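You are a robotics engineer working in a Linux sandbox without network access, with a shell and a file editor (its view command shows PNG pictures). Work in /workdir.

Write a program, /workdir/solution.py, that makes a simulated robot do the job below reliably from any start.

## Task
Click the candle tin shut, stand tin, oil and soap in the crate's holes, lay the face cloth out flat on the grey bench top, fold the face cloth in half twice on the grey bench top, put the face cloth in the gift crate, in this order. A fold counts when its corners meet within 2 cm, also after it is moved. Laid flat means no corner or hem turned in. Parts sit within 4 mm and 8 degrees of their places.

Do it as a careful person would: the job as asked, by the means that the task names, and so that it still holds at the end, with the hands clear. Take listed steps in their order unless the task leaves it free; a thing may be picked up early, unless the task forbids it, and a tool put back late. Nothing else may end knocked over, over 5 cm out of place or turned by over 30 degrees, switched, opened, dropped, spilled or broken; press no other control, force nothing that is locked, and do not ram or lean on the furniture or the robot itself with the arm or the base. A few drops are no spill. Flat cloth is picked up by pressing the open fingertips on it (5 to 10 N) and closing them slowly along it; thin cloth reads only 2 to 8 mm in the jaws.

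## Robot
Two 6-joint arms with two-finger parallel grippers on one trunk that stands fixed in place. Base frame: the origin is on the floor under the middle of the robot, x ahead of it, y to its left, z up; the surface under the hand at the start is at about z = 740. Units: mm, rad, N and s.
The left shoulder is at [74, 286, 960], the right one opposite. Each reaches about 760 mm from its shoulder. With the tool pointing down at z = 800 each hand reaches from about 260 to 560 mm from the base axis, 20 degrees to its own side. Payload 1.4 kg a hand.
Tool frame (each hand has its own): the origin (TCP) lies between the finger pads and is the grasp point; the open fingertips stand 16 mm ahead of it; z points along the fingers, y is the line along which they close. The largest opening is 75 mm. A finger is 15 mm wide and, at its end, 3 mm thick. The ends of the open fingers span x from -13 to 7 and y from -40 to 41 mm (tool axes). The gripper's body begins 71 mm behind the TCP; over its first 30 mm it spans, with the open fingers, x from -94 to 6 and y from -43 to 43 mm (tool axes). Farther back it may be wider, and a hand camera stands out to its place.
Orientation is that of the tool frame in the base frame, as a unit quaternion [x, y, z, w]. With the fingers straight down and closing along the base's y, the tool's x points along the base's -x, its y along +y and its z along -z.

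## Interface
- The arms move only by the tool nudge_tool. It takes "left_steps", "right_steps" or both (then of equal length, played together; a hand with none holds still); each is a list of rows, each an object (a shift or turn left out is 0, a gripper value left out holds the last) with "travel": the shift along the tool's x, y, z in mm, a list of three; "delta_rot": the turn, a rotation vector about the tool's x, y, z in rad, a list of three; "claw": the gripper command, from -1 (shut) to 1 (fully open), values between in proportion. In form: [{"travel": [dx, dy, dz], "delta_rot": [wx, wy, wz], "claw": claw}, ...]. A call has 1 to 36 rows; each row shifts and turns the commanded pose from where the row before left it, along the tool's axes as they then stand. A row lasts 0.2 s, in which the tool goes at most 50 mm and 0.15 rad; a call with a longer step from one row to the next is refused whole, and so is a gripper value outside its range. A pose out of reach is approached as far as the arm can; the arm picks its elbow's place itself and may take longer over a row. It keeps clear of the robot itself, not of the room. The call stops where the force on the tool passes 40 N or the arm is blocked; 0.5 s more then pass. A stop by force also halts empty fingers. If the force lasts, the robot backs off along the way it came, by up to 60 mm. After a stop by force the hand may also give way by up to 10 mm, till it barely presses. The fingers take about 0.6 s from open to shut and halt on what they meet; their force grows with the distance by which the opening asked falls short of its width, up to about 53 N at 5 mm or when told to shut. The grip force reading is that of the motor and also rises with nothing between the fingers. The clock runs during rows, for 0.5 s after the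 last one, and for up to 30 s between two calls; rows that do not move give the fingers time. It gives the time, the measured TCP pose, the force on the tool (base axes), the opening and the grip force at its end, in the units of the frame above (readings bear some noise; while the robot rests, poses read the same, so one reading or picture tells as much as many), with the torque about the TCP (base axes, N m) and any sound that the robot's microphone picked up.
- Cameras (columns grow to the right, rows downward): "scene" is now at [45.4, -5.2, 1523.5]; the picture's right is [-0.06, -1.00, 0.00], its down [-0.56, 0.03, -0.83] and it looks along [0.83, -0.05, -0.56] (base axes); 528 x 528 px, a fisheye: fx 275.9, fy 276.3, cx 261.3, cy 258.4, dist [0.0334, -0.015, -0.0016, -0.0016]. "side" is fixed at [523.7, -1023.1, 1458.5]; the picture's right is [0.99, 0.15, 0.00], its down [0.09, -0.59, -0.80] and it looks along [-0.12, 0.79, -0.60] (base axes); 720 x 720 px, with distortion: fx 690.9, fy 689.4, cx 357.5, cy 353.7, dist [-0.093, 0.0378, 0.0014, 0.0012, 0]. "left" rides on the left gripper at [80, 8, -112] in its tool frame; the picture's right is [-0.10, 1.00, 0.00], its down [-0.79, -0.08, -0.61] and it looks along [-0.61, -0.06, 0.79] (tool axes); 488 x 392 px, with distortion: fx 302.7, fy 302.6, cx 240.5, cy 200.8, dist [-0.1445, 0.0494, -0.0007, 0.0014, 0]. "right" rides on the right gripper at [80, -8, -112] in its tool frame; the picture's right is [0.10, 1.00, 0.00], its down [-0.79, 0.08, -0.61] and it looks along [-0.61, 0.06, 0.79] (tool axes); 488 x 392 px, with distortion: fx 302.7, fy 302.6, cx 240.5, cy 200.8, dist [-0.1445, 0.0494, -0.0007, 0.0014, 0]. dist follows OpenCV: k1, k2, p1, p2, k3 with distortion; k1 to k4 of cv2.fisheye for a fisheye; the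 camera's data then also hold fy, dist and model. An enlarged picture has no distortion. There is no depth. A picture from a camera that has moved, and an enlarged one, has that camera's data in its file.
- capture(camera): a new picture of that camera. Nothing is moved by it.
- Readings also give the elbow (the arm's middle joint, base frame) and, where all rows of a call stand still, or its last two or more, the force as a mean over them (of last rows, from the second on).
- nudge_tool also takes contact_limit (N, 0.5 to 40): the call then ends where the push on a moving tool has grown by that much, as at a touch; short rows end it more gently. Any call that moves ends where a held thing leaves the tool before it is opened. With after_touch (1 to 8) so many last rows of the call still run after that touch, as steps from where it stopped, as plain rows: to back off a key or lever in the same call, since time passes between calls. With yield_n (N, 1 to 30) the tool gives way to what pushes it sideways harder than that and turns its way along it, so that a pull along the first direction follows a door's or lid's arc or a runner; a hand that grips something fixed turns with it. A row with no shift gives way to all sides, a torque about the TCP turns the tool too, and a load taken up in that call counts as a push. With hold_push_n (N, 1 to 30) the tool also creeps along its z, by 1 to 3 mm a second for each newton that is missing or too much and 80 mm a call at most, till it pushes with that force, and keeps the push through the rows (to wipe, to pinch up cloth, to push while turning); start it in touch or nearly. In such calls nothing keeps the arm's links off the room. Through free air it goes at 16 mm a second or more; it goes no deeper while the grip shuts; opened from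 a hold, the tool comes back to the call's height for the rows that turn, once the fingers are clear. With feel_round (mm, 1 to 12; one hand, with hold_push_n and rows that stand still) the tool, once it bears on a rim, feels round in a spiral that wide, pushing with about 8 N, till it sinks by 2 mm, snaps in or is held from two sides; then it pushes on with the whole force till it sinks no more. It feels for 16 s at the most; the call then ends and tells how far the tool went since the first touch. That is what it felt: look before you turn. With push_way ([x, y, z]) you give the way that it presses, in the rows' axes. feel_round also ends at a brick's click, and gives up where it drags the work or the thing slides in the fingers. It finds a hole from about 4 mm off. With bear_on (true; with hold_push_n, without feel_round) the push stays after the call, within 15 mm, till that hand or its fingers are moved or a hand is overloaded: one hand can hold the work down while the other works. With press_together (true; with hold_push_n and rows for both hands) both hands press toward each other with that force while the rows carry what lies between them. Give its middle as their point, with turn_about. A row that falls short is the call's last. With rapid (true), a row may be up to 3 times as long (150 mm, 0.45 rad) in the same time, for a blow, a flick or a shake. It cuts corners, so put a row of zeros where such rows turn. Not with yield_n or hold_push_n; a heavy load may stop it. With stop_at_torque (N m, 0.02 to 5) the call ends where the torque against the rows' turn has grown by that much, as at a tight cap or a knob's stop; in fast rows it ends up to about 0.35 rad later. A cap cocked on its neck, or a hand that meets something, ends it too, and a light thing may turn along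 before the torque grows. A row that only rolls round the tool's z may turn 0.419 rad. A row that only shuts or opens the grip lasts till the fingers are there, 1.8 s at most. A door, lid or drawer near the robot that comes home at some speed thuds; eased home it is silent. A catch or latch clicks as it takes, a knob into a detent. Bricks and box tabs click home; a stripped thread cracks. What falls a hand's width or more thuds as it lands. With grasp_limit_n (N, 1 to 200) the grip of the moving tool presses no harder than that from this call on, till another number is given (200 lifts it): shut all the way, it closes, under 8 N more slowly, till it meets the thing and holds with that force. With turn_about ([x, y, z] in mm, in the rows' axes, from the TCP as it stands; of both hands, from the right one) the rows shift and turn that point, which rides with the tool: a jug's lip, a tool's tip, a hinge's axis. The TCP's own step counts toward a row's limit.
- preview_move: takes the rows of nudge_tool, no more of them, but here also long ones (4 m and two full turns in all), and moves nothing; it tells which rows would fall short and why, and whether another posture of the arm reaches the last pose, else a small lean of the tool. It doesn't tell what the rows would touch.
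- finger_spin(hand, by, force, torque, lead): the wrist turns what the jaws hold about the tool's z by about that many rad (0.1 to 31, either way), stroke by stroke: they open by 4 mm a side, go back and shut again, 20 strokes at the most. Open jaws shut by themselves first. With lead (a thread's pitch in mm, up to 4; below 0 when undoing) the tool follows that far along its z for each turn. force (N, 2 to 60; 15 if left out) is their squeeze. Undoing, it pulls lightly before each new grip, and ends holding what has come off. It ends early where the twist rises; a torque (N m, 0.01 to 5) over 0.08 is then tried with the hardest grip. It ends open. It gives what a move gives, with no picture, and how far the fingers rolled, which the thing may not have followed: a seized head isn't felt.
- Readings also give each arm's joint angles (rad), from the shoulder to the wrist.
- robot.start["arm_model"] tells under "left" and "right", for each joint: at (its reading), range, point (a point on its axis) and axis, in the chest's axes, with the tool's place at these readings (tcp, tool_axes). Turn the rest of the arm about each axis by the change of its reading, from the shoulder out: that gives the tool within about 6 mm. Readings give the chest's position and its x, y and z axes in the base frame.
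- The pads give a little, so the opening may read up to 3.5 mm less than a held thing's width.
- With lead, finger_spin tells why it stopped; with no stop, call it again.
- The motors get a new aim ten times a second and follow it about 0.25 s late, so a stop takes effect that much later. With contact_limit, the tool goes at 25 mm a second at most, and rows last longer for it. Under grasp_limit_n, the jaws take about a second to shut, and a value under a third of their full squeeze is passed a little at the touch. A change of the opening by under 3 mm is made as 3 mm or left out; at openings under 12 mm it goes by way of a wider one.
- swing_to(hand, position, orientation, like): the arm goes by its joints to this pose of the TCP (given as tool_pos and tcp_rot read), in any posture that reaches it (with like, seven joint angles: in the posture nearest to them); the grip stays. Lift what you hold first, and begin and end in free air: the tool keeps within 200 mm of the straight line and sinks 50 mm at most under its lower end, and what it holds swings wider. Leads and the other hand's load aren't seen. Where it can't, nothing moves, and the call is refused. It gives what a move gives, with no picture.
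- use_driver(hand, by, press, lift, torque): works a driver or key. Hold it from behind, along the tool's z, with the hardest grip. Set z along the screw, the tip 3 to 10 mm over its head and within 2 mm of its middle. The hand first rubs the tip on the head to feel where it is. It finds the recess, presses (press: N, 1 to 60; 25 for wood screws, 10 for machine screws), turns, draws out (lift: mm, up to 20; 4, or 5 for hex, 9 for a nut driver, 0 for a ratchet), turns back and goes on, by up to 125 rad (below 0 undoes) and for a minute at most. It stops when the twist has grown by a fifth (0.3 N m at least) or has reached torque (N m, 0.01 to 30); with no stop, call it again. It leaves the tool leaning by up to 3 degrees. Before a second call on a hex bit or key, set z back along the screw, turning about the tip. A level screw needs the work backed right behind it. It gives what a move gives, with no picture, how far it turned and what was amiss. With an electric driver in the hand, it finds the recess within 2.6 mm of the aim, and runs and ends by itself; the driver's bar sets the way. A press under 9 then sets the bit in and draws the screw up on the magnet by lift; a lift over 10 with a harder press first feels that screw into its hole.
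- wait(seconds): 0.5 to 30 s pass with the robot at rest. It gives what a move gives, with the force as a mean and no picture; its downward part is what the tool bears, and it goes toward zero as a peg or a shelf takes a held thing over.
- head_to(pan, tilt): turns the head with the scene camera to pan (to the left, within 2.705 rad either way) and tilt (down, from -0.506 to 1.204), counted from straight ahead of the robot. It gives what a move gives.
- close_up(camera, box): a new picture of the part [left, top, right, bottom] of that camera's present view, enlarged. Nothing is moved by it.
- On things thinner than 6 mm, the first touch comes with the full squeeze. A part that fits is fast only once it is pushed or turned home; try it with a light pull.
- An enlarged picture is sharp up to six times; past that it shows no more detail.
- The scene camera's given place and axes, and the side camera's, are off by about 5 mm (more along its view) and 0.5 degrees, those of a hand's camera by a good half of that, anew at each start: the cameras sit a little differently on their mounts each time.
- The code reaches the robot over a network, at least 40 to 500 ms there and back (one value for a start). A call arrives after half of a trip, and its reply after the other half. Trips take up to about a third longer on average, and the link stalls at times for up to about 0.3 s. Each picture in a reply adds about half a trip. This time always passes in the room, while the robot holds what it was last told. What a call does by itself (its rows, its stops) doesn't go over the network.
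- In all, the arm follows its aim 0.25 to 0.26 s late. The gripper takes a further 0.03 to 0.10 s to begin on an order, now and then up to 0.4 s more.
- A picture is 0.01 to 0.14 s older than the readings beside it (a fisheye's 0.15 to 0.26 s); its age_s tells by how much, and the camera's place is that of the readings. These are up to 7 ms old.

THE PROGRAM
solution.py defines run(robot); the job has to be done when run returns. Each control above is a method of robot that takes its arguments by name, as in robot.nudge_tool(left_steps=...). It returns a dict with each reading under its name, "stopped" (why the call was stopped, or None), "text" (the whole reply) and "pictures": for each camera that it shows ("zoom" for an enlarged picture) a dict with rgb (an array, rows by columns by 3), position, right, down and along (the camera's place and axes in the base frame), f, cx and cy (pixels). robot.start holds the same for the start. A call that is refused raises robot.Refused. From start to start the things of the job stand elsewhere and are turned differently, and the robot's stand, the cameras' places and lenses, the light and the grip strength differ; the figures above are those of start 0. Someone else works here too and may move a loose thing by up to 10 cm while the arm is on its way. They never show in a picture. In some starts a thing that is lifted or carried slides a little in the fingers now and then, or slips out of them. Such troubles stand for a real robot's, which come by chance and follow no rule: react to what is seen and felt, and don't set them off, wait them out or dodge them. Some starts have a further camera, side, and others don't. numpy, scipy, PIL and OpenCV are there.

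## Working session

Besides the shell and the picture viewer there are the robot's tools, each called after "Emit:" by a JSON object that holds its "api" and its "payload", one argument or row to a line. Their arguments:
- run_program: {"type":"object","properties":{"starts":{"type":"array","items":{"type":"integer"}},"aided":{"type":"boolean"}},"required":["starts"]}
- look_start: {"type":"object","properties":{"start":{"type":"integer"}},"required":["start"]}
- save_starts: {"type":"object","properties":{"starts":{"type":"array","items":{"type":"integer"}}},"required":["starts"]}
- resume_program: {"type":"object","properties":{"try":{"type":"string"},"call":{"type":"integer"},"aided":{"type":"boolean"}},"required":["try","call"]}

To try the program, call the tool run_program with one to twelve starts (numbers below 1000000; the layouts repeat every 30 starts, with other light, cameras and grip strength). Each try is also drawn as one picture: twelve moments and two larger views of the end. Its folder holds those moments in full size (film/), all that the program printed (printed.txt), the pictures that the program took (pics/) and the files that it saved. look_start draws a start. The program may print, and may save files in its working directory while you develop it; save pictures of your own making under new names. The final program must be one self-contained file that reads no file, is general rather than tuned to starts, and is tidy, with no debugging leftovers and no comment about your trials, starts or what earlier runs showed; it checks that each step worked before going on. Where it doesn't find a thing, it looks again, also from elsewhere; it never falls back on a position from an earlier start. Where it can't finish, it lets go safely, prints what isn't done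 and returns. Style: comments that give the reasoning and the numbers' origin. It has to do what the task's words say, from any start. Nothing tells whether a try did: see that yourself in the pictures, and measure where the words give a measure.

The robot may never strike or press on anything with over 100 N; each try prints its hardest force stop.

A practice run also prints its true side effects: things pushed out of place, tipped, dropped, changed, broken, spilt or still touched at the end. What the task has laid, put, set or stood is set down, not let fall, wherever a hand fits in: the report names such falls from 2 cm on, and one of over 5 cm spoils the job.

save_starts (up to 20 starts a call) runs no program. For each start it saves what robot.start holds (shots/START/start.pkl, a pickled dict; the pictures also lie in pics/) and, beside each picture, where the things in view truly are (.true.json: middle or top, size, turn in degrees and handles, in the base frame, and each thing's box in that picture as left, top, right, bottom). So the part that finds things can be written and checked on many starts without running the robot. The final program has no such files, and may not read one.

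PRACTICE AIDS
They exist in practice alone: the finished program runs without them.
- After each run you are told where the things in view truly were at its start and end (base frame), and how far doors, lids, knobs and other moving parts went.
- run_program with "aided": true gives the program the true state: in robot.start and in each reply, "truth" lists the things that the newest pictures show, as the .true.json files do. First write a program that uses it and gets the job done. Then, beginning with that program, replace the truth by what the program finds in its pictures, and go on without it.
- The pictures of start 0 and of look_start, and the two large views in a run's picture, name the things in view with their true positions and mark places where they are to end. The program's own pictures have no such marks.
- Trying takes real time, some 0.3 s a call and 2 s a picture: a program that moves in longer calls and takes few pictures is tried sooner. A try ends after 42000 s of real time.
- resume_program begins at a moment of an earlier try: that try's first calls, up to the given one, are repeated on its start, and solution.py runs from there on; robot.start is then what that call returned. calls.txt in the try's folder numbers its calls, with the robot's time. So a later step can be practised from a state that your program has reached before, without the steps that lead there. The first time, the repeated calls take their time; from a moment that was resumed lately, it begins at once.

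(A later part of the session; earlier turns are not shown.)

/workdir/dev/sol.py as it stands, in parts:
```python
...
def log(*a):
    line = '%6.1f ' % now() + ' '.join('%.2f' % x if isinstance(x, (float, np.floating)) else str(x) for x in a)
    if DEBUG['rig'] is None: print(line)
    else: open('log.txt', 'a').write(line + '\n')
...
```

```bash
cd /workdir; for d in runs/021_*; do echo "== $d"; grep -E "RES|CHECKPOINT flat|Error|Trouble|trouble" $d/log.txt | cut -c1-150; done
```

```text
== runs/021_start10
 159.6 CHECKPOINT flat0 call 80
 190.3 RES1 over 0.60 [[6, -15, 10], [-9, -14, 2]]
 201.1 RESS push 1.50 asked [-6, 15] top [-4, 11, 0] bottom [-4, 10, 0] miss [[7, -14, 10], [-8, -14, 2]]
 211.9 RESS push 1.50 asked [8, 14] top [4, 2, 0] bottom [6, 4, -1] miss [[7, -14, 10], [-10, -16, 3]]
 219.2 RESS push 1.50 asked [-7, 14] top [-5, 10, 0] bottom [-7, 9, 0] miss [[9, -13, 10], [-9, -15, 3]]
 232.6 RESS push 1.50 asked [9, 15] top [7, 6, 0] bottom [6, 7, 0] miss [[9, -13, 10], [-7, -16, 3]]
AttributeError: 'NoneType' object has no attribute 'holds'
 389.4 trouble the cloth slipped out
 537.5 trouble the cloth slipped out
== runs/021_start14
 140.7 trouble the cloth slipped out
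 311.8 CHECKPOINT flat0 call 111
 343.1 RES1 over 0.20 [[-4, 7, 6], [-8, 9, 6]]
 354.4 RESS push 1.50 asked [4, -7] top [0, 0, 0] bottom [0, 0, 0] miss [[-4, 7, 6], [-8, 9, 6]]
 363.4 RESS push 1.50 asked [8, -9] top [4, -4, 1] bottom [2, -2, 1] miss [[-4, 8, 6], [-6, 8, 6]]
 371.7 RESS push 1.50 asked [4, -8] top [0, 0, 0] bottom [0, 0, 0] miss [[-4, 8, 6], [-6, 8, 6]]
 381.7 RESS push 1.50 asked [6, -8] top [2, -2, -1] bottom [1, 0, -1] miss [[-4, 7, 6], [-5, 6, 6]]
 423.5 RES2 over 0.40 was [[-8, 1, 6], [-8, -1, 6]] [[-13, 0, 3], [3, 5, 5], [17, -9, 10], [-7, 4, 23]] SPREAD 31
 442.8 RESQ push 1.50 layer 2 asked [-22, 12] [[-13, 0, 3], [3, 5, 5], [17, -9, 10], [-7, 4, 23]] SPREAD 31
 493.4 RES3 kind 3 over 0.00 [[-58, -16, 3], [21, -10, 3], [26, 10, 17], [11, 16, 17]] SPREAD 88
== runs/021_start16
 120.4 trouble the cloth could not be pinched
 167.7 trouble the cloth could not be pinched
 531.1 trouble the cloth could not be pinched
== runs/021_start17
 157.6 CHECKPOINT flat0 call 78
 192.5 RES1 over 0.20 [[6, 0, 3], [8, 1, 3]]
 202.3 RESS push 3.00 asked [-6, 0] top [1, -1, 1] bottom [0, 0, 0] miss [[8, 0, 4], [8, 1, 3]]
 209.9 RESS push 3.00 asked [-8, -1] top [-5, -5, 1] bottom [-5, -5, 0] miss [[7, 0, 4], [8, 1, 4]]
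 217.5 RESS push 3.00 asked [-7, 0] top [0, 0, 0] bottom [0, 1, 0] miss [[7, -1, 4], [8, 1, 4]]
 228.1 RESS push 3.00 asked [-8, -1] top [-1, 0, 0] bottom [-1, 1, 0] miss [[7, -1, 4], [9, 0, 4]]
 264.7 RES2 over 0.40 was [[5, 5, 4], [4, 8, 4]] [[-23, 21, 5], [24, -8, 4], [2, -13, 9], [-3, 0, 14]] SPREAD 55
 402.9 CHECKPOINT flat1 call 163
 444.6 RES1 over 0.20 [[5, -1, 7], [1, -2, 7]]
 456.4 RESS push 3.00 asked [-5, 1] top [-1, 0, -1] bottom [-1, 2, 0] miss [[6, -2, 6], [1, -2, 7]]
 467.6 RESS push 3.00 asked [-6, 2] top [1, 0, 1] bottom [0, 0, 0] miss [[6, -3, 7], [1, -2, 7]]
 505.8 RES2 over 0.00 was [[1, 7, 7], [1, 2, 7]] [[-38, 2, 3], [3, -13, 3], [16, 2, 3], [20, 10, 8]] SPREAD 58
== runs/021_start20
 182.1 CHECKPOINT flat0 call 79
 219.8 RES1 over 0.40 [[-6, -10, 6], [-6, -10, 6]]
 231.9 RESS push 3.00 asked [6, 10] top [7, 2, 0] bottom [4, 0, 0] miss [[-4, -9, 6], [-6, -10, 6]]
 242.0 RESS push 3.00 asked [6, 10] top [4, 4, 0] bottom [2, 3, 0] miss [[-4, -9, 6], [-5, -10, 6]]
 252.2 RESS push 3.00 asked [4, 9] top [7, 3, 1] bottom [7, 2, 0] miss [[-3, -8, 7], [-6, -10, 6]]
 263.5 RESS push 3.00 asked [6, 10] top [4, 4, 1] bottom [3, 4, 0] miss [[-3, -8, 6], [-5, -10, 7]]
 305.1 RES2 over 0.40 was [[-9, -1, 6], [-11, -1, 7]] [[-17, 3, 3], [8, -2, 3], [14, -4, 10], [-5, 2, 21]] SPREAD 32
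 337.0 RES3 kind 1 over 0.00 [[-17, -9, 3], [5, -2, 3], [12, 2, 9], [1, 8, 20]] SPREAD 31
 370.1 RES3 kind 0 over 0.60 [[-9, -1, 3], [1, -3, 8], [10, -2, 16], [-1, 6, 28]] SPREAD 19
 387.8 RESQ push 3.00 layer 2 asked [-13, 3] [[-8, -1, 3], [1, -3, 8], [10, -3, 14], [-3, 7, 29]] SPREAD 19
 426.7 RES3 kind 3 over 0.00 [[-85, -12, 3], [-36, -25, 3], [73, 15, 9], [48, 21, 7]] SPREAD 160
 605.1 CHECKPOINT flat1 call 211
== runs/021_start22
 202.8 CHECKPOINT flat0 call 90
 233.4 RES1 over 0.40 [[8, -2, 3], [9, -2, 4]]
 245.0 RESS push 1.50 asked [-8, 2] top [-2, 1, 1] bottom [-1, 0, 0] miss [[7, -2, 4], [9, -2, 4]]
 255.1 RESS push 1.50 asked [-9, 2] top [-1, 0, 0] bottom [-1, 0, 0] miss [[7, -2, 4], [9, -2, 4]]
 265.2 RESS push 1.50 asked [-7, 2] top [-1, 0, 0] bottom [-1, 0, 0] miss [[7, -2, 4], [9, -2, 4]]
 275.4 RESS push 1.50 asked [-9, 2] top [-2, 1, 0] bottom [-3, 1, 0] miss [[7, -2, 4], [10, -2, 4]]
 314.9 RES2 over 0.00 was [[-2, 7, 4], [-3, 10, 4]] [[-37, 0, 3], [-31, -11, 3], [33, 3, 3], [35, 9, 8]] SPREAD 73
 449.4 CHECKPOINT flat1 call 169
 479.5 RES1 over 0.60 [[-9, 4, 5], [7, 3, 6]]
 490.7 RESS push 3.00 asked [9, -4] top [7, -2, 0] bottom [7, -2, 0] miss [[-9, 4, 5], [6, 4, 6]]
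 500.6 RESS push 3.00 asked [-6, -4] top [-1, 0, 1] bottom [-1, 0, 0] miss [[-9, 4, 5], [6, 4, 7]]
 510.9 RESS push 3.00 asked [9, -4] top [7, -2, 0] bottom [6, -3, 0] miss [[-8, 6, 5], [6, 4, 7]]
 520.8 RESS push 3.00 asked [-6, -4] top [-3, -2, 0] bottom [-3, -1, 0] miss [[-8, 6, 5], [7, 3, 7]]
AttributeError: 'NoneType' object has no attribute 'holds'
 571.6 CHECKPOINT flat2 call 215
 602.2 RES1 over 0.40 [[-6, 3, 6], [6, 4, 6]]
 613.7 RESS push 3.00 asked [6, -3] top [3, 1, 0] bottom [3, 1, 1] miss [[-6, 3, 5], [7, 4, 6]]
 624.0 RESS push 3.00 asked [-7, -4] top [-2, -1, 3] bottom [-2, 0, 0] miss [[-5, 2, 5], [7, 3, 9]]
 632.1 RESS push 3.00 asked [5, -2] top [3, 1, 0] bottom [3, 0, 0] miss [[-4, 3, 5], [7, 3, 9]]
 640.0 RESS push 3.00 asked [-7, -3] top [-2, -1, 0] bottom [-2, 0, 0] miss [[-4, 2, 5], [7, 2, 9]]
== runs/021_start34
 208.9 CHECKPOINT flat0 call 90
 241.3 RES1 over 0.40 [[-7, -5, 6], [-1, -6, 5]]
 253.4 RESS push 3.00 asked [7, 5] top [7, 3, 0] bottom [7, 4, 0] miss [[-7, -6, 6], [-1, -6, 5]]
 261.5 RESS push 3.00 asked [1, 6] top [0, 1, 0] bottom [0, 1, 0] miss [[-7, -6, 6], [-1, -6, 5]]
 270.3 RESS push 3.00 asked [7, 6] top [6, 5, 0] bottom [6, 5, 0] miss [[-7, -6, 6], [-1, -6, 5]]
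 279.2 RESS push 3.00 asked [1, 6] top [1, 1, 0] bottom [1, 1, 0] miss [[-7, -6, 6], [-1, -6, 5]]
 323.4 RES2 over 0.00 was [[7, -6, 6], [6, 0, 5]] [[-35, -4, 3], [3, -9, 3], [13, 6, 3], [19, 7, 6]] SPREAD 55
 472.0 trouble the cloth slipped out
== runs/021_start37
 347.6 CHECKPOINT flat0 call 133
 381.3 RES1 over 0.40 [[8, -1, 3], [7, -2, 4]]
 392.4 RESS push 3.00 asked [-8, 1] top [1, 0, 0] bottom [0, 0, 0] miss [[9, -2, 3], [7, -2, 4]]
 402.2 RESS push 3.00 asked [-7, 2] top [-1, -1, 0] bottom [-1, -1, 0] miss [[8, -1, 3], [7, -2, 4]]
 412.2 RESS push 3.00 asked [-8, 1] top [0, 0, 0] bottom [-1, 0, 0] miss [[9, -2, 3], [7, -1, 4]]
 421.9 RESS push 3.00 asked [-7, 1] top [-1, 0, 0] bottom [0, 0, 0] miss [[9, -2, 3], [6, -1, 4]]
 458.7 RES2 over 0.40 was [[1, -9, 3], [1, -6, 4]] [[-22, 16, 5], [11, -8, 5], [14, -14, 8], [-3, 5, 13]] SPREAD 47
 584.2 CHECKPOINT flat1 call 215
== runs/021_start4
 189.2 CHECKPOINT flat0 call 79
 219.4 RES1 over 0.40 [[8, -6, 4], [0, -4, 5]]
 230.8 RESS push 1.50 asked [-8, 6] top [-2, 1, 0] bottom [-1, 1, 0] miss [[8, -5, 4], [-1, -5, 5]]
 239.9 RESS push 1.50 asked [1, 5] top [1, 1, 0] bottom [0, 1, 0] miss [[8, -5, 4], [0, -4, 5]]
 249.1 RESS push 1.50 asked [-8, 5] top [-2, 2, 0] bottom [-3, 2, 1] miss [[9, -5, 3], [0, -4, 5]]
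 292.4 RES2 over 0.00 was [[-8, -5, 3], [-4, 2, 5]] [[-34, 3, 3], [-12, -1, 3], [31, -11, 4], [15, 9, 3]] SPREAD 67
 437.6 CHECKPOINT flat1 call 157
 481.1 RES1 over 0.20 [[-8, 10, 5], [-8, 12, 7]]
 493.8 RESS push 1.50 asked [8, -10] top [8, -3, 0] bottom [8, -4, 0] miss [[-8, 11, 5], [-8, 12, 7]]
 504.6 RESS push 1.50 asked [8, -12] top [3, -4, -1] bottom [1, -3, 0] miss [[-8, 10, 5], [-6, 12, 6]]
 513.8 RESS push 1.50 asked [8, -10] top [7, -5, 0] bottom [6, -5, 0] miss [[-7, 11, 5], [-6, 12, 6]]
 522.6 RESS push 1.50 asked [6, -12] top [1, -3, 1] bottom [0, -1, 0] miss [[-7, 11, 5], [-5, 10, 7]]
AttributeError: 'NoneType' object has no attribute 'holds'
== runs/021_start40
 211.6 CHECKPOINT flat0 call 89
    raise Trouble("the cloth could not be carried on")
<run_path>.Trouble: the cloth could not be carried on
 309.4 trouble the cloth slipped out
 405.4 CHECKPOINT flat1 call 153
    raise Trouble("the cloth could not be carried on")
<run_path>.Trouble: the cloth could not be carried on
 526.4 CHECKPOINT flat2 call 191
== runs/021_start6
 213.8 CHECKPOINT flat0 call 89
 244.8 RES1 over 0.60 [[14, 2, 0], [14, 0, 0]]
 255.9 RESS push 3.00 asked [-14, -2] top [-4, 0, 0] bottom [-4, -1, 0] miss [[14, 3, 0], [16, 0, 0]]
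 265.8 RESS push 3.00 asked [-16, 0] top [-4, 1, 0] bottom [-4, 0, 0] miss [[14, 2, 0], [15, 1, 0]]
 272.7 RESS push 3.00 asked [-14, -2] top [-2, 0, 0] bottom [-2, 0, 0] miss [[14, 2, 0], [15, 1, 0]]
 279.6 RESS push 3.00 asked [-15, -1] top [-1, 0, 0] bottom [-1, 0, 0] miss [[14, 2, 0], [15, 1, 0]]
 328.6 RES2 over 0.40 was [[-10, 10, 0], [-9, 12, 0]] [[-17, 9, 5], [6, -17, 3], [13, -11, 11], [-2, 19, 3]] SPREAD 37
 360.4 RES3 kind 2 over 0.00 [[-10, 2, 3], [-15, -30, 3], [22, -3, 3], [3, 31, 3]] SPREAD 64
== runs/021_start7
 159.0 CHECKPOINT flat0 call 68
 197.2 RES1 over 0.40 [[24, -9, 8], [23, -10, 7]]
 210.8 RESS push 3.00 asked [-24, 9] top [-15, 7, 2] bottom [-21, 4, 0] miss [[29, -6, 10], [24, -8, 7]]
 222.0 RESS push 3.00 asked [-24, 8] top [-9, 1, -1] bottom [-12, 1, 0] miss [[28, -7, 9], [27, -8, 6]]
 233.3 RESS push 3.00 asked [-28, 7] top [-14, 5, 2] bottom [-23, 1, 0] miss [[37, -3, 11], [28, -7, 8]]
 244.1 RESS push 3.00 asked [-28, 7] top [-2, 2, -8] bottom [-27, 4, 0] miss [[37, -2, 11], [54, -10, 0]]
 286.0 RES2 over 0.80 was [[-12, -35, 12], [-23, -49, 0]] [[-10, 3, 3], [3, 1, 6], [16, -6, 4], [-9, 2, 20]] SPREAD 28
 309.9 RESQ push 3.00 layer 2 asked [-22, 8] [[-10, 2, 3], [3, 1, 5], [17, -5, 4], [-10, 2, 21]] SPREAD 28
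 349.4 RES3 kind 2 over 0.00 [[-14, -6, 3], [2, 3, 5], [15, 1, 3], [-4, 2, 38]] SPREAD 30
 368.6 RESQ push 3.00 layer 2 asked [-21, -1] [[-13, -7, 3], [3, 2, 3], [17, 1, 3], [-7, 3, 32]] SPREAD 31
 400.6 RES3 kind 4 over 0.60 [[-51, 12, 3], [-37, -1, 5], [57, -7, 3], [31, -4, 10]] SPREAD 110
 635.6 CHECKPOINT flat1 call 209
```

```bash
cd /workdir
grep -h -B7 "slipped out" runs/021_start{14,34}/log.txt | cut -c1-170 | grep -v CLOTH; awk '$1>211 && $1<250' runs/021_start40/log.txt | cut -c1-200 | head -12; python3 - <<'E'
import glob,re,collections
st=collections.defaultdict(list)
for f in glob.glob('/workdir/runs/021_start*/log.txt'):
    for l in open(f):
        w=l.split()
        if len(w)<2: continue
        if w[1]=='CLOTH': area=float(w[3]); kind='fold'
        if w[1] in('hem','corner') and w[-1]=='True': kind=w[1]+('flat' if area>.8 else '')
        if w[1]=='carry': az={m[0]:abs(float(m[1]))%180 for m in re.findall(r"'(\w+)', \[(-?[\d.]+)",l)}
        if w[1]=='pinch' and w[2]=='0': st[kind,w[3],az[w[4]]].append(float(l.split(' w ')[1].split()[0])>1.2)
print([(k,sum(st[k]),len(st[k])) for k in sorted(st)])
E
```

```text
  95.4 laid [75.0, 4.0] [[419, 245, 3], [424, 57, 3], [342, -148, 7], [491, 63, 3]]
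 111.6 corner [417.1 244.9] 1.18 True
 111.6 carry [('left', [180.0, 0.0])] [399.5 221.8 740. ] [-127.1    0. ] -> [434.  258.6 740. ] [-98.2   0. ] 0.41 rows 65
 128.0 pinch 0 36.00 left [397.4 219.4 753.8] [52.9 -0.6  0.2] off [-2.3 -2.5 -2.2] w 4.00 [-1.1  2.  10.5]
 128.0 pinched [4.0, 36.0] [[424, 241, 3], [424, 57, 3], [334, -149, 8], [491, 63, 3]]
 132.8    stop: stopped in row 11 (left hand): the held thing left the tool; the commanded pose is now the [] 347.49613727905944
 140.7 trouble the cloth slipped out
--
 437.1 laid [2.9, 35.7] [[366, -131, 10], [469, 114, 9], [332, 261, 19], [505, 70, 3]]
 448.8 hem [510.   73.3] [325.5 293. ] -0.06 True
 448.8 carry [('right', [180.0, 0.0]), ('left', [90.0, 0.0])] [404.8 167.6 740. ] [-141.5    0. ] -> [578.7  18.1 740. ] [-179.1    0. ] 1.87 rows 48
 464.7 pinch 0 33.00 right [474.2  75.4 763.3] [38.2 18.7  0.8] off [-1.4  5.1  6.3] w 1.60 [-3.6 -2.   8.8]
 464.7 pinch 0 33.00 left [327.3 260.9 757.9] [-51.6  -0.2  -0.2] off [-2.9 -0.6  1.9] w 4.00 [-0.7  0.   9.3]
 464.7 pinched [4.0, 1.6] [[362, -129, 9], [477, 110, 12], [316, 280, 17], [510, 65, 4]]
 472.0 trouble the cloth slipped out
 211.6 CHECKPOINT flat0 call 89
 211.6 carry [('left', [90.0, 0.0]), ('right', [90.0, 0.0])] [438.9  11.3 740. ] [0.7 0. ] -> [416.2  62.6 740. ] [-85.1   0. ] 0.44 rows 35
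 223.8 pinch 0 38.00 left [439.2 143.6 756.1] [90.8 -1.2  0.4] off [ 1.8 -2.1  0.2] w 4.00 [-2.1  0.1  8. ]
 223.8 pinch 0 38.00 right [ 438.2 -125.2  758.1] [90.9 -0.9  0.2] off [-2.4 -2.7  2.2] w 3.60 [ 0.7  2.4 10.6]
 223.8 pinched [4.0, 3.6] [[315, 159, 3], [309, -139, 3], [575, -135, 3], [558, 160, 3]]
 234.2    stop:  ['right hand out of reach, approached as far as the arm can'] 22.884181485287854
 235.2    stop:  ['left hand out of reach, approached as far as the arm can'] 23.194361463330694
 236.0    stop:  ['left hand out of reach, approached as far as the arm can'] 20.626384969504855
 237.2    stop:  ['left hand out of reach, approached as far as the arm can', 'right hand out of reach, approached as far as the arm can'] 19.451698853406086
 244.6    stop:  ['right hand out of reach, approached as far as the arm can'] 19.807476352999217
 244.6 Traceback (most recent call last):
[(('corner', '36.00', 0.0), 44, 48), (('corner', '36.00', 45.0), 1, 1), (('corner', '36.00', 135.0), 3, 4), (('fold', '38.00', 90.0), 32, 32), (('fold', '56.00', 90.0), 20, 20), (('fold', '60.00', 0.0), 5, 5), (('fold', '60.00', 90.0), 2, 2), (('hem', '33.00', 0.0), 41, 45), (('hem', '33.00', 90.0), 33, 35), (('hemflat', '38.00', 0.0), 15, 15), (('hemflat', '38.00', 90.0), 17, 17)]
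```

```bash
cd /workdir && ls && wc -l src/*.py dev/*.py
```

```text
dbg
dev
pics
runs
shots
solution.py
src
start0
   247 src/10_geometry.py
    92 src/15_things.py
   281 src/20_camera.py
   286 src/30_robot.py
   181 src/40_survey.py
   122 src/55_cloth_sight.py
   217 src/60_cloth_moves.py
   173 src/65_cloth_work.py
    84 dev/base0.py
    21 dev/build.py
   119 dev/c0.py
    11 dev/c1.py
    22 dev/c2.py
    14 dev/c3.py
     9 dev/c4.py
     7 dev/c5.py
    62 dev/c6.py
    56 dev/c7.py
     9 dev/cm.py
    26 dev/cv1.py
    24 dev/cv2_.py
    97 dev/debug.py
     9 dev/dm.py
    23 dev/e1.py
    30 dev/e2.py
     8 dev/e3.py
    16 dev/e4.py
    18 dev/e5.py
    83 dev/fit0.py
    18 dev/fit1.py
    27 dev/fit2.py
    43 dev/kin0.py
    29 dev/layouts.py
    11 dev/mock.py
     9 dev/mont.py
    44 dev/shape.py
  1697 dev/sol.py
    11 dev/summ.py
    21 dev/t1.py
    29 dev/t2.py
     7 dev/t_ik.py
    11 dev/util.py
  4304 total
```

```bash
cd /workdir && cat src/10_geometry.py src/15_things.py
```

```text
from collections import namedtuple
from functools import cached_property, lru_cache
from itertools import permutations, product

import cv2
import numpy as np
from numpy.linalg import inv
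from scipy.ndimage import gaussian_filter1d
from scipy.optimize import least_squares
from scipy.spatial.transform import Rotation

# Units are mm, rad and N. Poses are 4 x 4 matrices in the base frame.
TABLE = 740.0                       # the bench top's height, from the task
UP = np.array([0.0, 0.0, 1.0])


class Trouble(Exception):
    """A step that did not work; the caller may look again and retry."""


# ---------------------------------------------------------------- geometry

def turn(axis, angle):
    """Rotation matrices about x (0), y (1) or z (2), for any array of angles."""
    angle = np.asarray(angle, float)
    i, j = (axis + 1) % 3, (axis + 2) % 3
    R = np.zeros(angle.shape + (3, 3))
    R[..., axis, axis] = 1
    R[..., i, i] = R[..., j, j] = np.cos(angle)
    R[..., j, i] = np.sin(angle)
    R[..., i, j] = -np.sin(angle)
    return R


def pose(p, R=np.eye(3)):
    p = np.asarray(p, float)
    T = np.zeros(np.broadcast_shapes(p.shape[:-1], R.shape[:-2]) + (4, 4))
    T[..., :3, :3], T[..., :3, 3], T[..., 3, 3] = R, p, 1
    return T


def standing(xy, yaw=0.0, z=TABLE):
    """The pose of an upright thing whose foot is at xy."""
    return pose(at_height(xy, z), turn(2, yaw))


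def shifted(T, by):
    return pose(T[..., :3, 3] + by, T[..., :3, :3])


def apply(T, points):
    return np.asarray(points, float) @ np.swapaxes(T[..., :3, :3], -1, -2) + (
        T[..., None, :3, 3] if T.ndim > 2 else T[:3, 3])


def rotvec(R):
    return Rotation.from_matrix(R).as_rotvec()


def rotmat(v):
    angle = norm(v)[..., None, None]
    K = np.cross(np.eye(3), unit(v)[..., None, :])
    return np.eye(3) + np.sin(angle) * K + (1 - np.cos(angle)) * K @ K


def wrap(angle, period=2 * np.pi):
    return (angle + period / 2) % period - period / 2


def unit(v):
    return v / (np.linalg.norm(v, axis=-1, keepdims=True) + 1e-12)


def norm(v):
    return np.linalg.norm(v, axis=-1)


def bearing(v):
    return np.arctan2(v[..., 1], v[..., 0])


def heading(angle):
    return np.stack([np.cos(angle), np.sin(angle)], -1)


def cross2(a, b):
    return a[..., 0] * b[..., 1] - a[..., 1] * b[..., 0]


def at_height(xy, z):
    xy = np.asarray(xy, float)[..., :2]
    return np.concatenate([xy, np.broadcast_to(z, xy.shape[:-1])[..., None]], -1)


def yaw_of(T):
    return bearing(T[..., :2, 0])


def lean_of(T):
    """The angle between a thing's own z and the vertical."""
    return np.arccos(np.clip(T[2, 2], -1, 1))


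FINGERS_DOWN = np.diag([-1.0, 1.0, -1.0])


def tool(azimuth, tilt=0.0, lean=0.0):
    """A hand's orientation: fingers down, camera behind and looking towards `azimuth`; then the
    fingertips swung forward by `tilt` (the jaws stay level) and to the left by `lean`."""
    return turn(2, azimuth) @ turn(1, -np.asarray(tilt)) @ turn(0, lean) @ FINGERS_DOWN


def tool_angles(R):
    M = R @ FINGERS_DOWN
    return np.array([np.arctan2(M[1, 0], M[0, 0]), np.arcsin(M[2, 0]), np.arctan2(M[2, 1], M[2, 2])])


# -------------------------------------------------------------- kinematics
# Link sizes and joint ranges are those of robot.start["arm_model"], taken at the posture with the
# upper arm upright and the fingers down. `side` is +1 for the left arm and -1 for the right.
UPPER_ARM = 264.0
FOREARM = np.array([245.0, 0.0, 60.0])
WRIST_DROP = 74.0                           # from the wrist's pitch axis to its centre
WRIST_TO_TCP = np.array([-44.0, 0.0, -166.3])
# The elbow is straight at 0.24 rad; stopping at 0.42 keeps away from that singularity.
JOINT_RANGE = np.array([[-2.583, 3.019], [-1.536, 2.059], [0.42, 3.054],
                        [-1.536, 1.536], [0.035, 3.107], [-2.059, 2.059]])


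def arm_base(side):
    return np.array([60.0, 300.0 * side, 960.0])


def forward(side, q):
    """The poses of shoulder, elbow, forearm's end and TCP at the joint angles q."""
    q = np.moveaxis(np.asarray(q, float), -1, 0)
    base = pose(arm_base(side), turn(2, -side * q[0]))
    shoulder = base @ pose([20, 0, 0], turn(1, q[1]))
    elbow = shoulder @ pose([0, 0, UPPER_ARM], turn(1, q[2] - np.pi / 2))
    wrist = elbow @ pose(FOREARM, turn(1, q[3] - np.pi / 2))
    flange = wrist @ pose([0, 0, -WRIST_DROP], turn(0, side * (q[4] - np.pi / 2)) @ turn(2, side * q[5]))
    return shoulder, elbow, wrist, flange @ pose(WRIST_TO_TCP, FINGERS_DOWN)


def inverse(side, T):
    """Joint angles for TCP poses, elbow up. Out of reach, the elbow's angle leaves its range."""
    R = T[..., :3, :3] @ FINGERS_DOWN
    centre = T[..., :3, 3] - R @ WRIST_TO_TCP - arm_base(side)
    swing = bearing(centre)
    M = turn(2, -swing) @ R
    pitch = np.arctan2(M[..., 0, 2], M[..., 2, 2])
    out = norm(centre[..., :2]) - 20 + WRIST_DROP * np.sin(pitch)
    up = centre[..., 2] + WRIST_DROP * np.cos(pitch)
    a, b, wanted = UPPER_ARM, norm(FOREARM), np.hypot(out, up)
    d = np.clip(wanted, 20, a + b - 1e-6)
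    q1 = np.pi / 2 - np.arctan2(up, out) - np.arccos((a * a + d * d - b * b) / (2 * a * d))
    q2 = np.pi + np.arctan2(FOREARM[2], FOREARM[0]) - np.arccos((a * a + b * b - d * d) / (2 * a * b))
    return np.stack([-side * swing, q1, q2 - np.maximum(wanted - d, 0) / 100, pitch - q1 - q2 + np.pi,
                     np.pi / 2 + side * np.arcsin(np.clip(-M[..., 1, 2], -1, 1)),
                     side * np.arctan2(M[..., 1, 0], M[..., 1, 1])], -1)


# ------------------------------------------------------------------ shapes
# The gripper in its tool frame: the task's figures, with the finger's taper read off a side view.
# A finger's front edge is at x = 6; by height z, where its back edge lies and how thick it is.
FINGER_Z = np.array([-66.0, -56.0, -44.0, -32.0, -10.0, 16.0])
FINGER_BACK = np.array([-94.0, -94.0, -62.0, -48.0, -28.0, -6.0])
FINGER_THICK = np.array([25.0, 25.0, 21.0, 16.0, 7.0, 3.0])
FINGERTIP = 16.0
WIDE_OPEN = 75.0


@lru_cache
def hand_spheres(side, opening):
    """Spheres (x, y, z, radius) that cover the hand, in the tool frame."""
    rows = []
    for z in (14.5, 7, -2, -12, -22, -33, -45, -56):
        back, thick = np.interp(z, FINGER_Z, FINGER_BACK), np.interp(z, FINGER_Z, FINGER_THICK)
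        r = thick / 2
        for x in np.linspace(6 - r, back + r, max(2, int((6 - back) / max(thick, 7)) + 1)):
            rows += [(x, s * (opening / 2 + r), z, r) for s in (-1, 1)]
    rows += [(x, y, -77, 14) for x in (-6, -31, -56, -82) for y in (-31, -10, 10, 31)]
    rows += [(-44, 0, z, 31) for z in (-105, -135, -165)] + [(-80, 0, -98, 18)]
    rows += [(x, 6 * side, -119, 8) for x in (0, 20, 40, 60)] + [(84, 8 * side, -118, 19)]
    return np.array(rows)


def hand_hulls(opening):
    """The corners of convex pieces that cover the hand, in the tool frame."""
    hulls = [[(x, y, z) for x in (6, -94) for y in (-45, 45) for z in (-68, -101)]]
    for side in (-1, 1):
        slices = [[(x, side * (opening / 2 + y), z) for x in (6, back) for y in (0, thick)]
                  for z, back, thick in zip(FINGER_Z, FINGER_BACK, FINGER_THICK)]
        hulls += [a + b for a, b in zip(slices, slices[1:])]
    return np.array(hulls, float)


def moved_spheres(T, spheres):
    centres = apply(T, spheres[:, :3])
    return np.concatenate([centres, np.broadcast_to(spheres[:, 3:], centres.shape[:-1] + (1,))], -1)


def link_spheres(side, T):
    """Spheres that cover the upper arm (the first four), the forearm and the wrist's motors."""
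    shoulder, elbow, wrist, _ = forward(side, inverse(side, T))
    upper = np.array([(0, 0, z, 40) for z in (60, 130, 200, 264)], float)
    fore = np.array([(x, 0, 55, 42) for x in (30, 85, 140, 195, 245)], float)
    motors = np.array([(20, 0, -30, 42), (60, 0, -74, 38), (80, 0, -74, 36)], float)
    return np.concatenate([moved_spheres(shoulder, upper), moved_spheres(elbow, fore),
                           moved_spheres(wrist, motors)], -2)


def solid(T, x=(0, 0), y=(0, 0), z=(0, 0), radius=0.0):
    """An upright box with rounded sides, given by its extents in the frame T; with extents of
    zero in x and y it is a cylinder."""
    centre = apply(T, [np.mean(x), np.mean(y), 0])
    return np.array([centre[0], centre[1], yaw_of(T), (x[1] - x[0]) / 2, (y[1] - y[0]) / 2, radius,
                     centre[2] + z[0], centre[2] + z[1]])


def distance(points, solids):
    """From each point to the nearest of the solids; below zero inside one."""
    nearest = np.full(points.shape[:-1], 1e4)
    for x, y, yaw, half_x, half_y, radius, low, high in solids:
        dx, dy, c, s = points[..., 0] - x, points[..., 1] - y, np.cos(yaw), np.sin(yaw)
        a, b = abs(c * dx + s * dy) - half_x, abs(c * dy - s * dx) - half_y
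        a = np.hypot(np.maximum(a, 0), np.maximum(b, 0)) + np.minimum(np.maximum(a, b), 0) - radius
        b = np.maximum(low - points[..., 2], points[..., 2] - high)
        nearest = np.minimum(nearest, np.hypot(np.maximum(a, 0), np.maximum(b, 0))
                             + np.minimum(np.maximum(a, b), 0))
    return nearest


def gap(spheres, solids):
    return (distance(spheres[..., :3], solids) - spheres[..., 3]).min(-1)


def gap_between(a, b):
    """The least gap between two sets of spheres."""
    p, q = a[..., :3], b[..., :3]
    d2 = (p ** 2).sum(-1)[..., :, None] + (q ** 2).sum(-1)[..., None, :] - 2 * p @ np.swapaxes(q, -1, -2)
    return (np.sqrt(abs(d2)) - a[..., :, None, 3] - b[..., None, :, 3]).min((-1, -2))


# The robot's own shoulder plate and mast, measured in its head camera's picture.
OWN_BODY = [solid(np.eye(4), (-65, 162), (-402, 402), (850, 895)),
            solid(pose([-30, 0, 0]), z=(895, 1500), radius=30)]


# ------------------------------------------------------------------ things

def ring(radius, z, at=(0, 0), n=48):
    return at_height(at + radius * heading(np.arange(n) * 2 * np.pi / n), z)


def rectangle(half_x, half_y, z, at=(0, 0)):
    return at_height(at + np.array([(-1, -1), (1, -1), (1, 1), (-1, 1)]) * (half_x, half_y), z)


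def rounded_cube(size, r):
    grid = np.stack(np.meshgrid(*[(0, 0.4, 1)] * 3), -1).reshape(-1, 3)[1:]
    corner = size / 2 - r + r * unit(grid)
    return np.vstack([corner * (a, b, c) for a in (-1, 1) for b in (-1, 1) for c in (-1, 1)]) + UP * size / 2


def along_loop(corners, spacing):
    """Evenly spaced points on a closed polygon, and its direction at each."""
    sides = np.roll(corners, -1, 0) - corners
    ends = np.cumsum(norm(sides))
    n = max(int(ends[-1] / spacing), 8)
    at = (np.arange(n) + 0.5) * ends[-1] / n
    i = np.searchsorted(ends, at)
    return corners[i] + sides[i] - unit(sides[i]) * (ends[i] - at)[:, None], unit(sides[i])


class Thing:
    """A rigid thing; its frame is at the middle of its foot. `hulls` are its convex pieces, which
    make its outline in a picture, and `lines` the closed edges that may show within that outline."""

    def __init__(self, name, colour, hulls, lines=(), square=False):
        self.name, self.colour, self.hulls, self.lines, self.square = name, colour, hulls, lines, square
        corners = np.vstack(hulls)
        self.radius, self.height = corners[:, 0].max(), corners[:, 2].max()
        self.middle = UP * self.height / 2

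    def bodies(self, T):
        return [apply(T, hull) for hull in self.hulls]

    def solids(self, T):
        r = self.radius
        if self.square:
            return [solid(T, (-r, r), (-r, r), (0, self.height))]
        if lean_of(T) > 0.6:
            return [solid(standing(T[:2, 3], bearing(T[:2, 2]), T[2, 3]), (0, self.height), (-r, r), (-r, r))]
        return [solid(T, z=(0, self.height), radius=r)]

    def spheres(self):
        reach = self.radius * (1.3 if self.square else 1.0) - 3
        centres = np.vstack([ring(reach, z, n=12) for z in (3, self.height / 2, self.height - 3)])
        return np.c_[centres, np.full(len(centres), 3.0)]


class Crate(Thing):
    """The crate's x points from the cloth's bay to the block with the holes."""
    X, Y, RIM, WALL, FLOOR = 142.0, 102.0, 40.0, 6.0, 5.0
    BLOCK_X, BLOCK_TOP = 60.0, 22.0

    def __init__(self):
        x, y, w, top = self.X, self.Y, self.WALL, self.BLOCK_TOP
        block = rectangle((x - w - self.BLOCK_X) / 2, y - w, top, ((x - w + self.BLOCK_X) / 2, 0))
        lines = [rectangle(x, y, self.RIM), rectangle(x - w, y - w, self.RIM), block,
                 ring(27.75, top, HOLES["tin"]), ring(14.75, top, HOLES["oil"]),
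                 rectangle(17.8, 17.8, top, HOLES["soap"])]
        super().__init__("crate", "wood", [np.vstack([rectangle(x, y, 0), lines[0]])], lines)

    def solids(self, T):
        x, y, w, high = self.X, self.Y, self.WALL, (0, self.RIM)
        return [solid(T, (-x, x), (-y, y), (0, self.FLOOR)),
                solid(T, (self.BLOCK_X, x), (-y, y), (0, self.BLOCK_TOP)),
                solid(T, (-x, w - x), (-y, y), high), solid(T, (x - w, x), (-y, y), high),
                solid(T, (-x, x), (-y, w - y), high), solid(T, (-x, x), (y - w, y), high)]


# All sizes, and the holes' places in the crate's frame, were measured in enlarged pictures.
# The holes leave 0.75 mm all round each thing.
HOLES = {"tin": np.array([98.0, 60.0]), "oil": np.array([98.0, -7.0]), "soap": np.array([98.0, -66.0])}
CRATE = Crate()
BAY = np.array([(CRATE.BLOCK_X - CRATE.X + CRATE.WALL) / 2, 0.0, CRATE.FLOOR])
LID_SEAT = 40.0                     # the height of the lid's rim on the shut tin
TIN_BODY = np.vstack([ring(26.1, 0), ring(26.85, 0.8), ring(26.85, 40.3)])
LID_SKIN = np.vstack([ring(27.7, 0), ring(27.7, 12.1), ring(26.8, 13.0)])
LID = Thing("lid", "copper", [LID_SKIN])
OPEN_TIN = Thing("open tin", "copper", [TIN_BODY, np.vstack([ring(25, 40), ring(25, 50)])], [ring(25, 50)])
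TIN = Thing("tin", "copper", [TIN_BODY, LID_SKIN + UP * LID_SEAT])
OIL = Thing("oil", "blue", [np.vstack([ring(12.9, 0), ring(13.9, 1), ring(13.9, 51.5), ring(11.4, 56.5)]),
                            np.vstack([ring(9.8, 62), ring(9.8, 75.2), ring(9, 76)])])
SOAP = Thing("soap", "green", [rounded_cube(34, 2.1)], square=True)
BENCH = np.array([265.0, 540.0])    # half its depth and length; its frame's x points to the wall
BENCH_TOP = Thing("bench", "grey", [rectangle(*BENCH, 0)])
```

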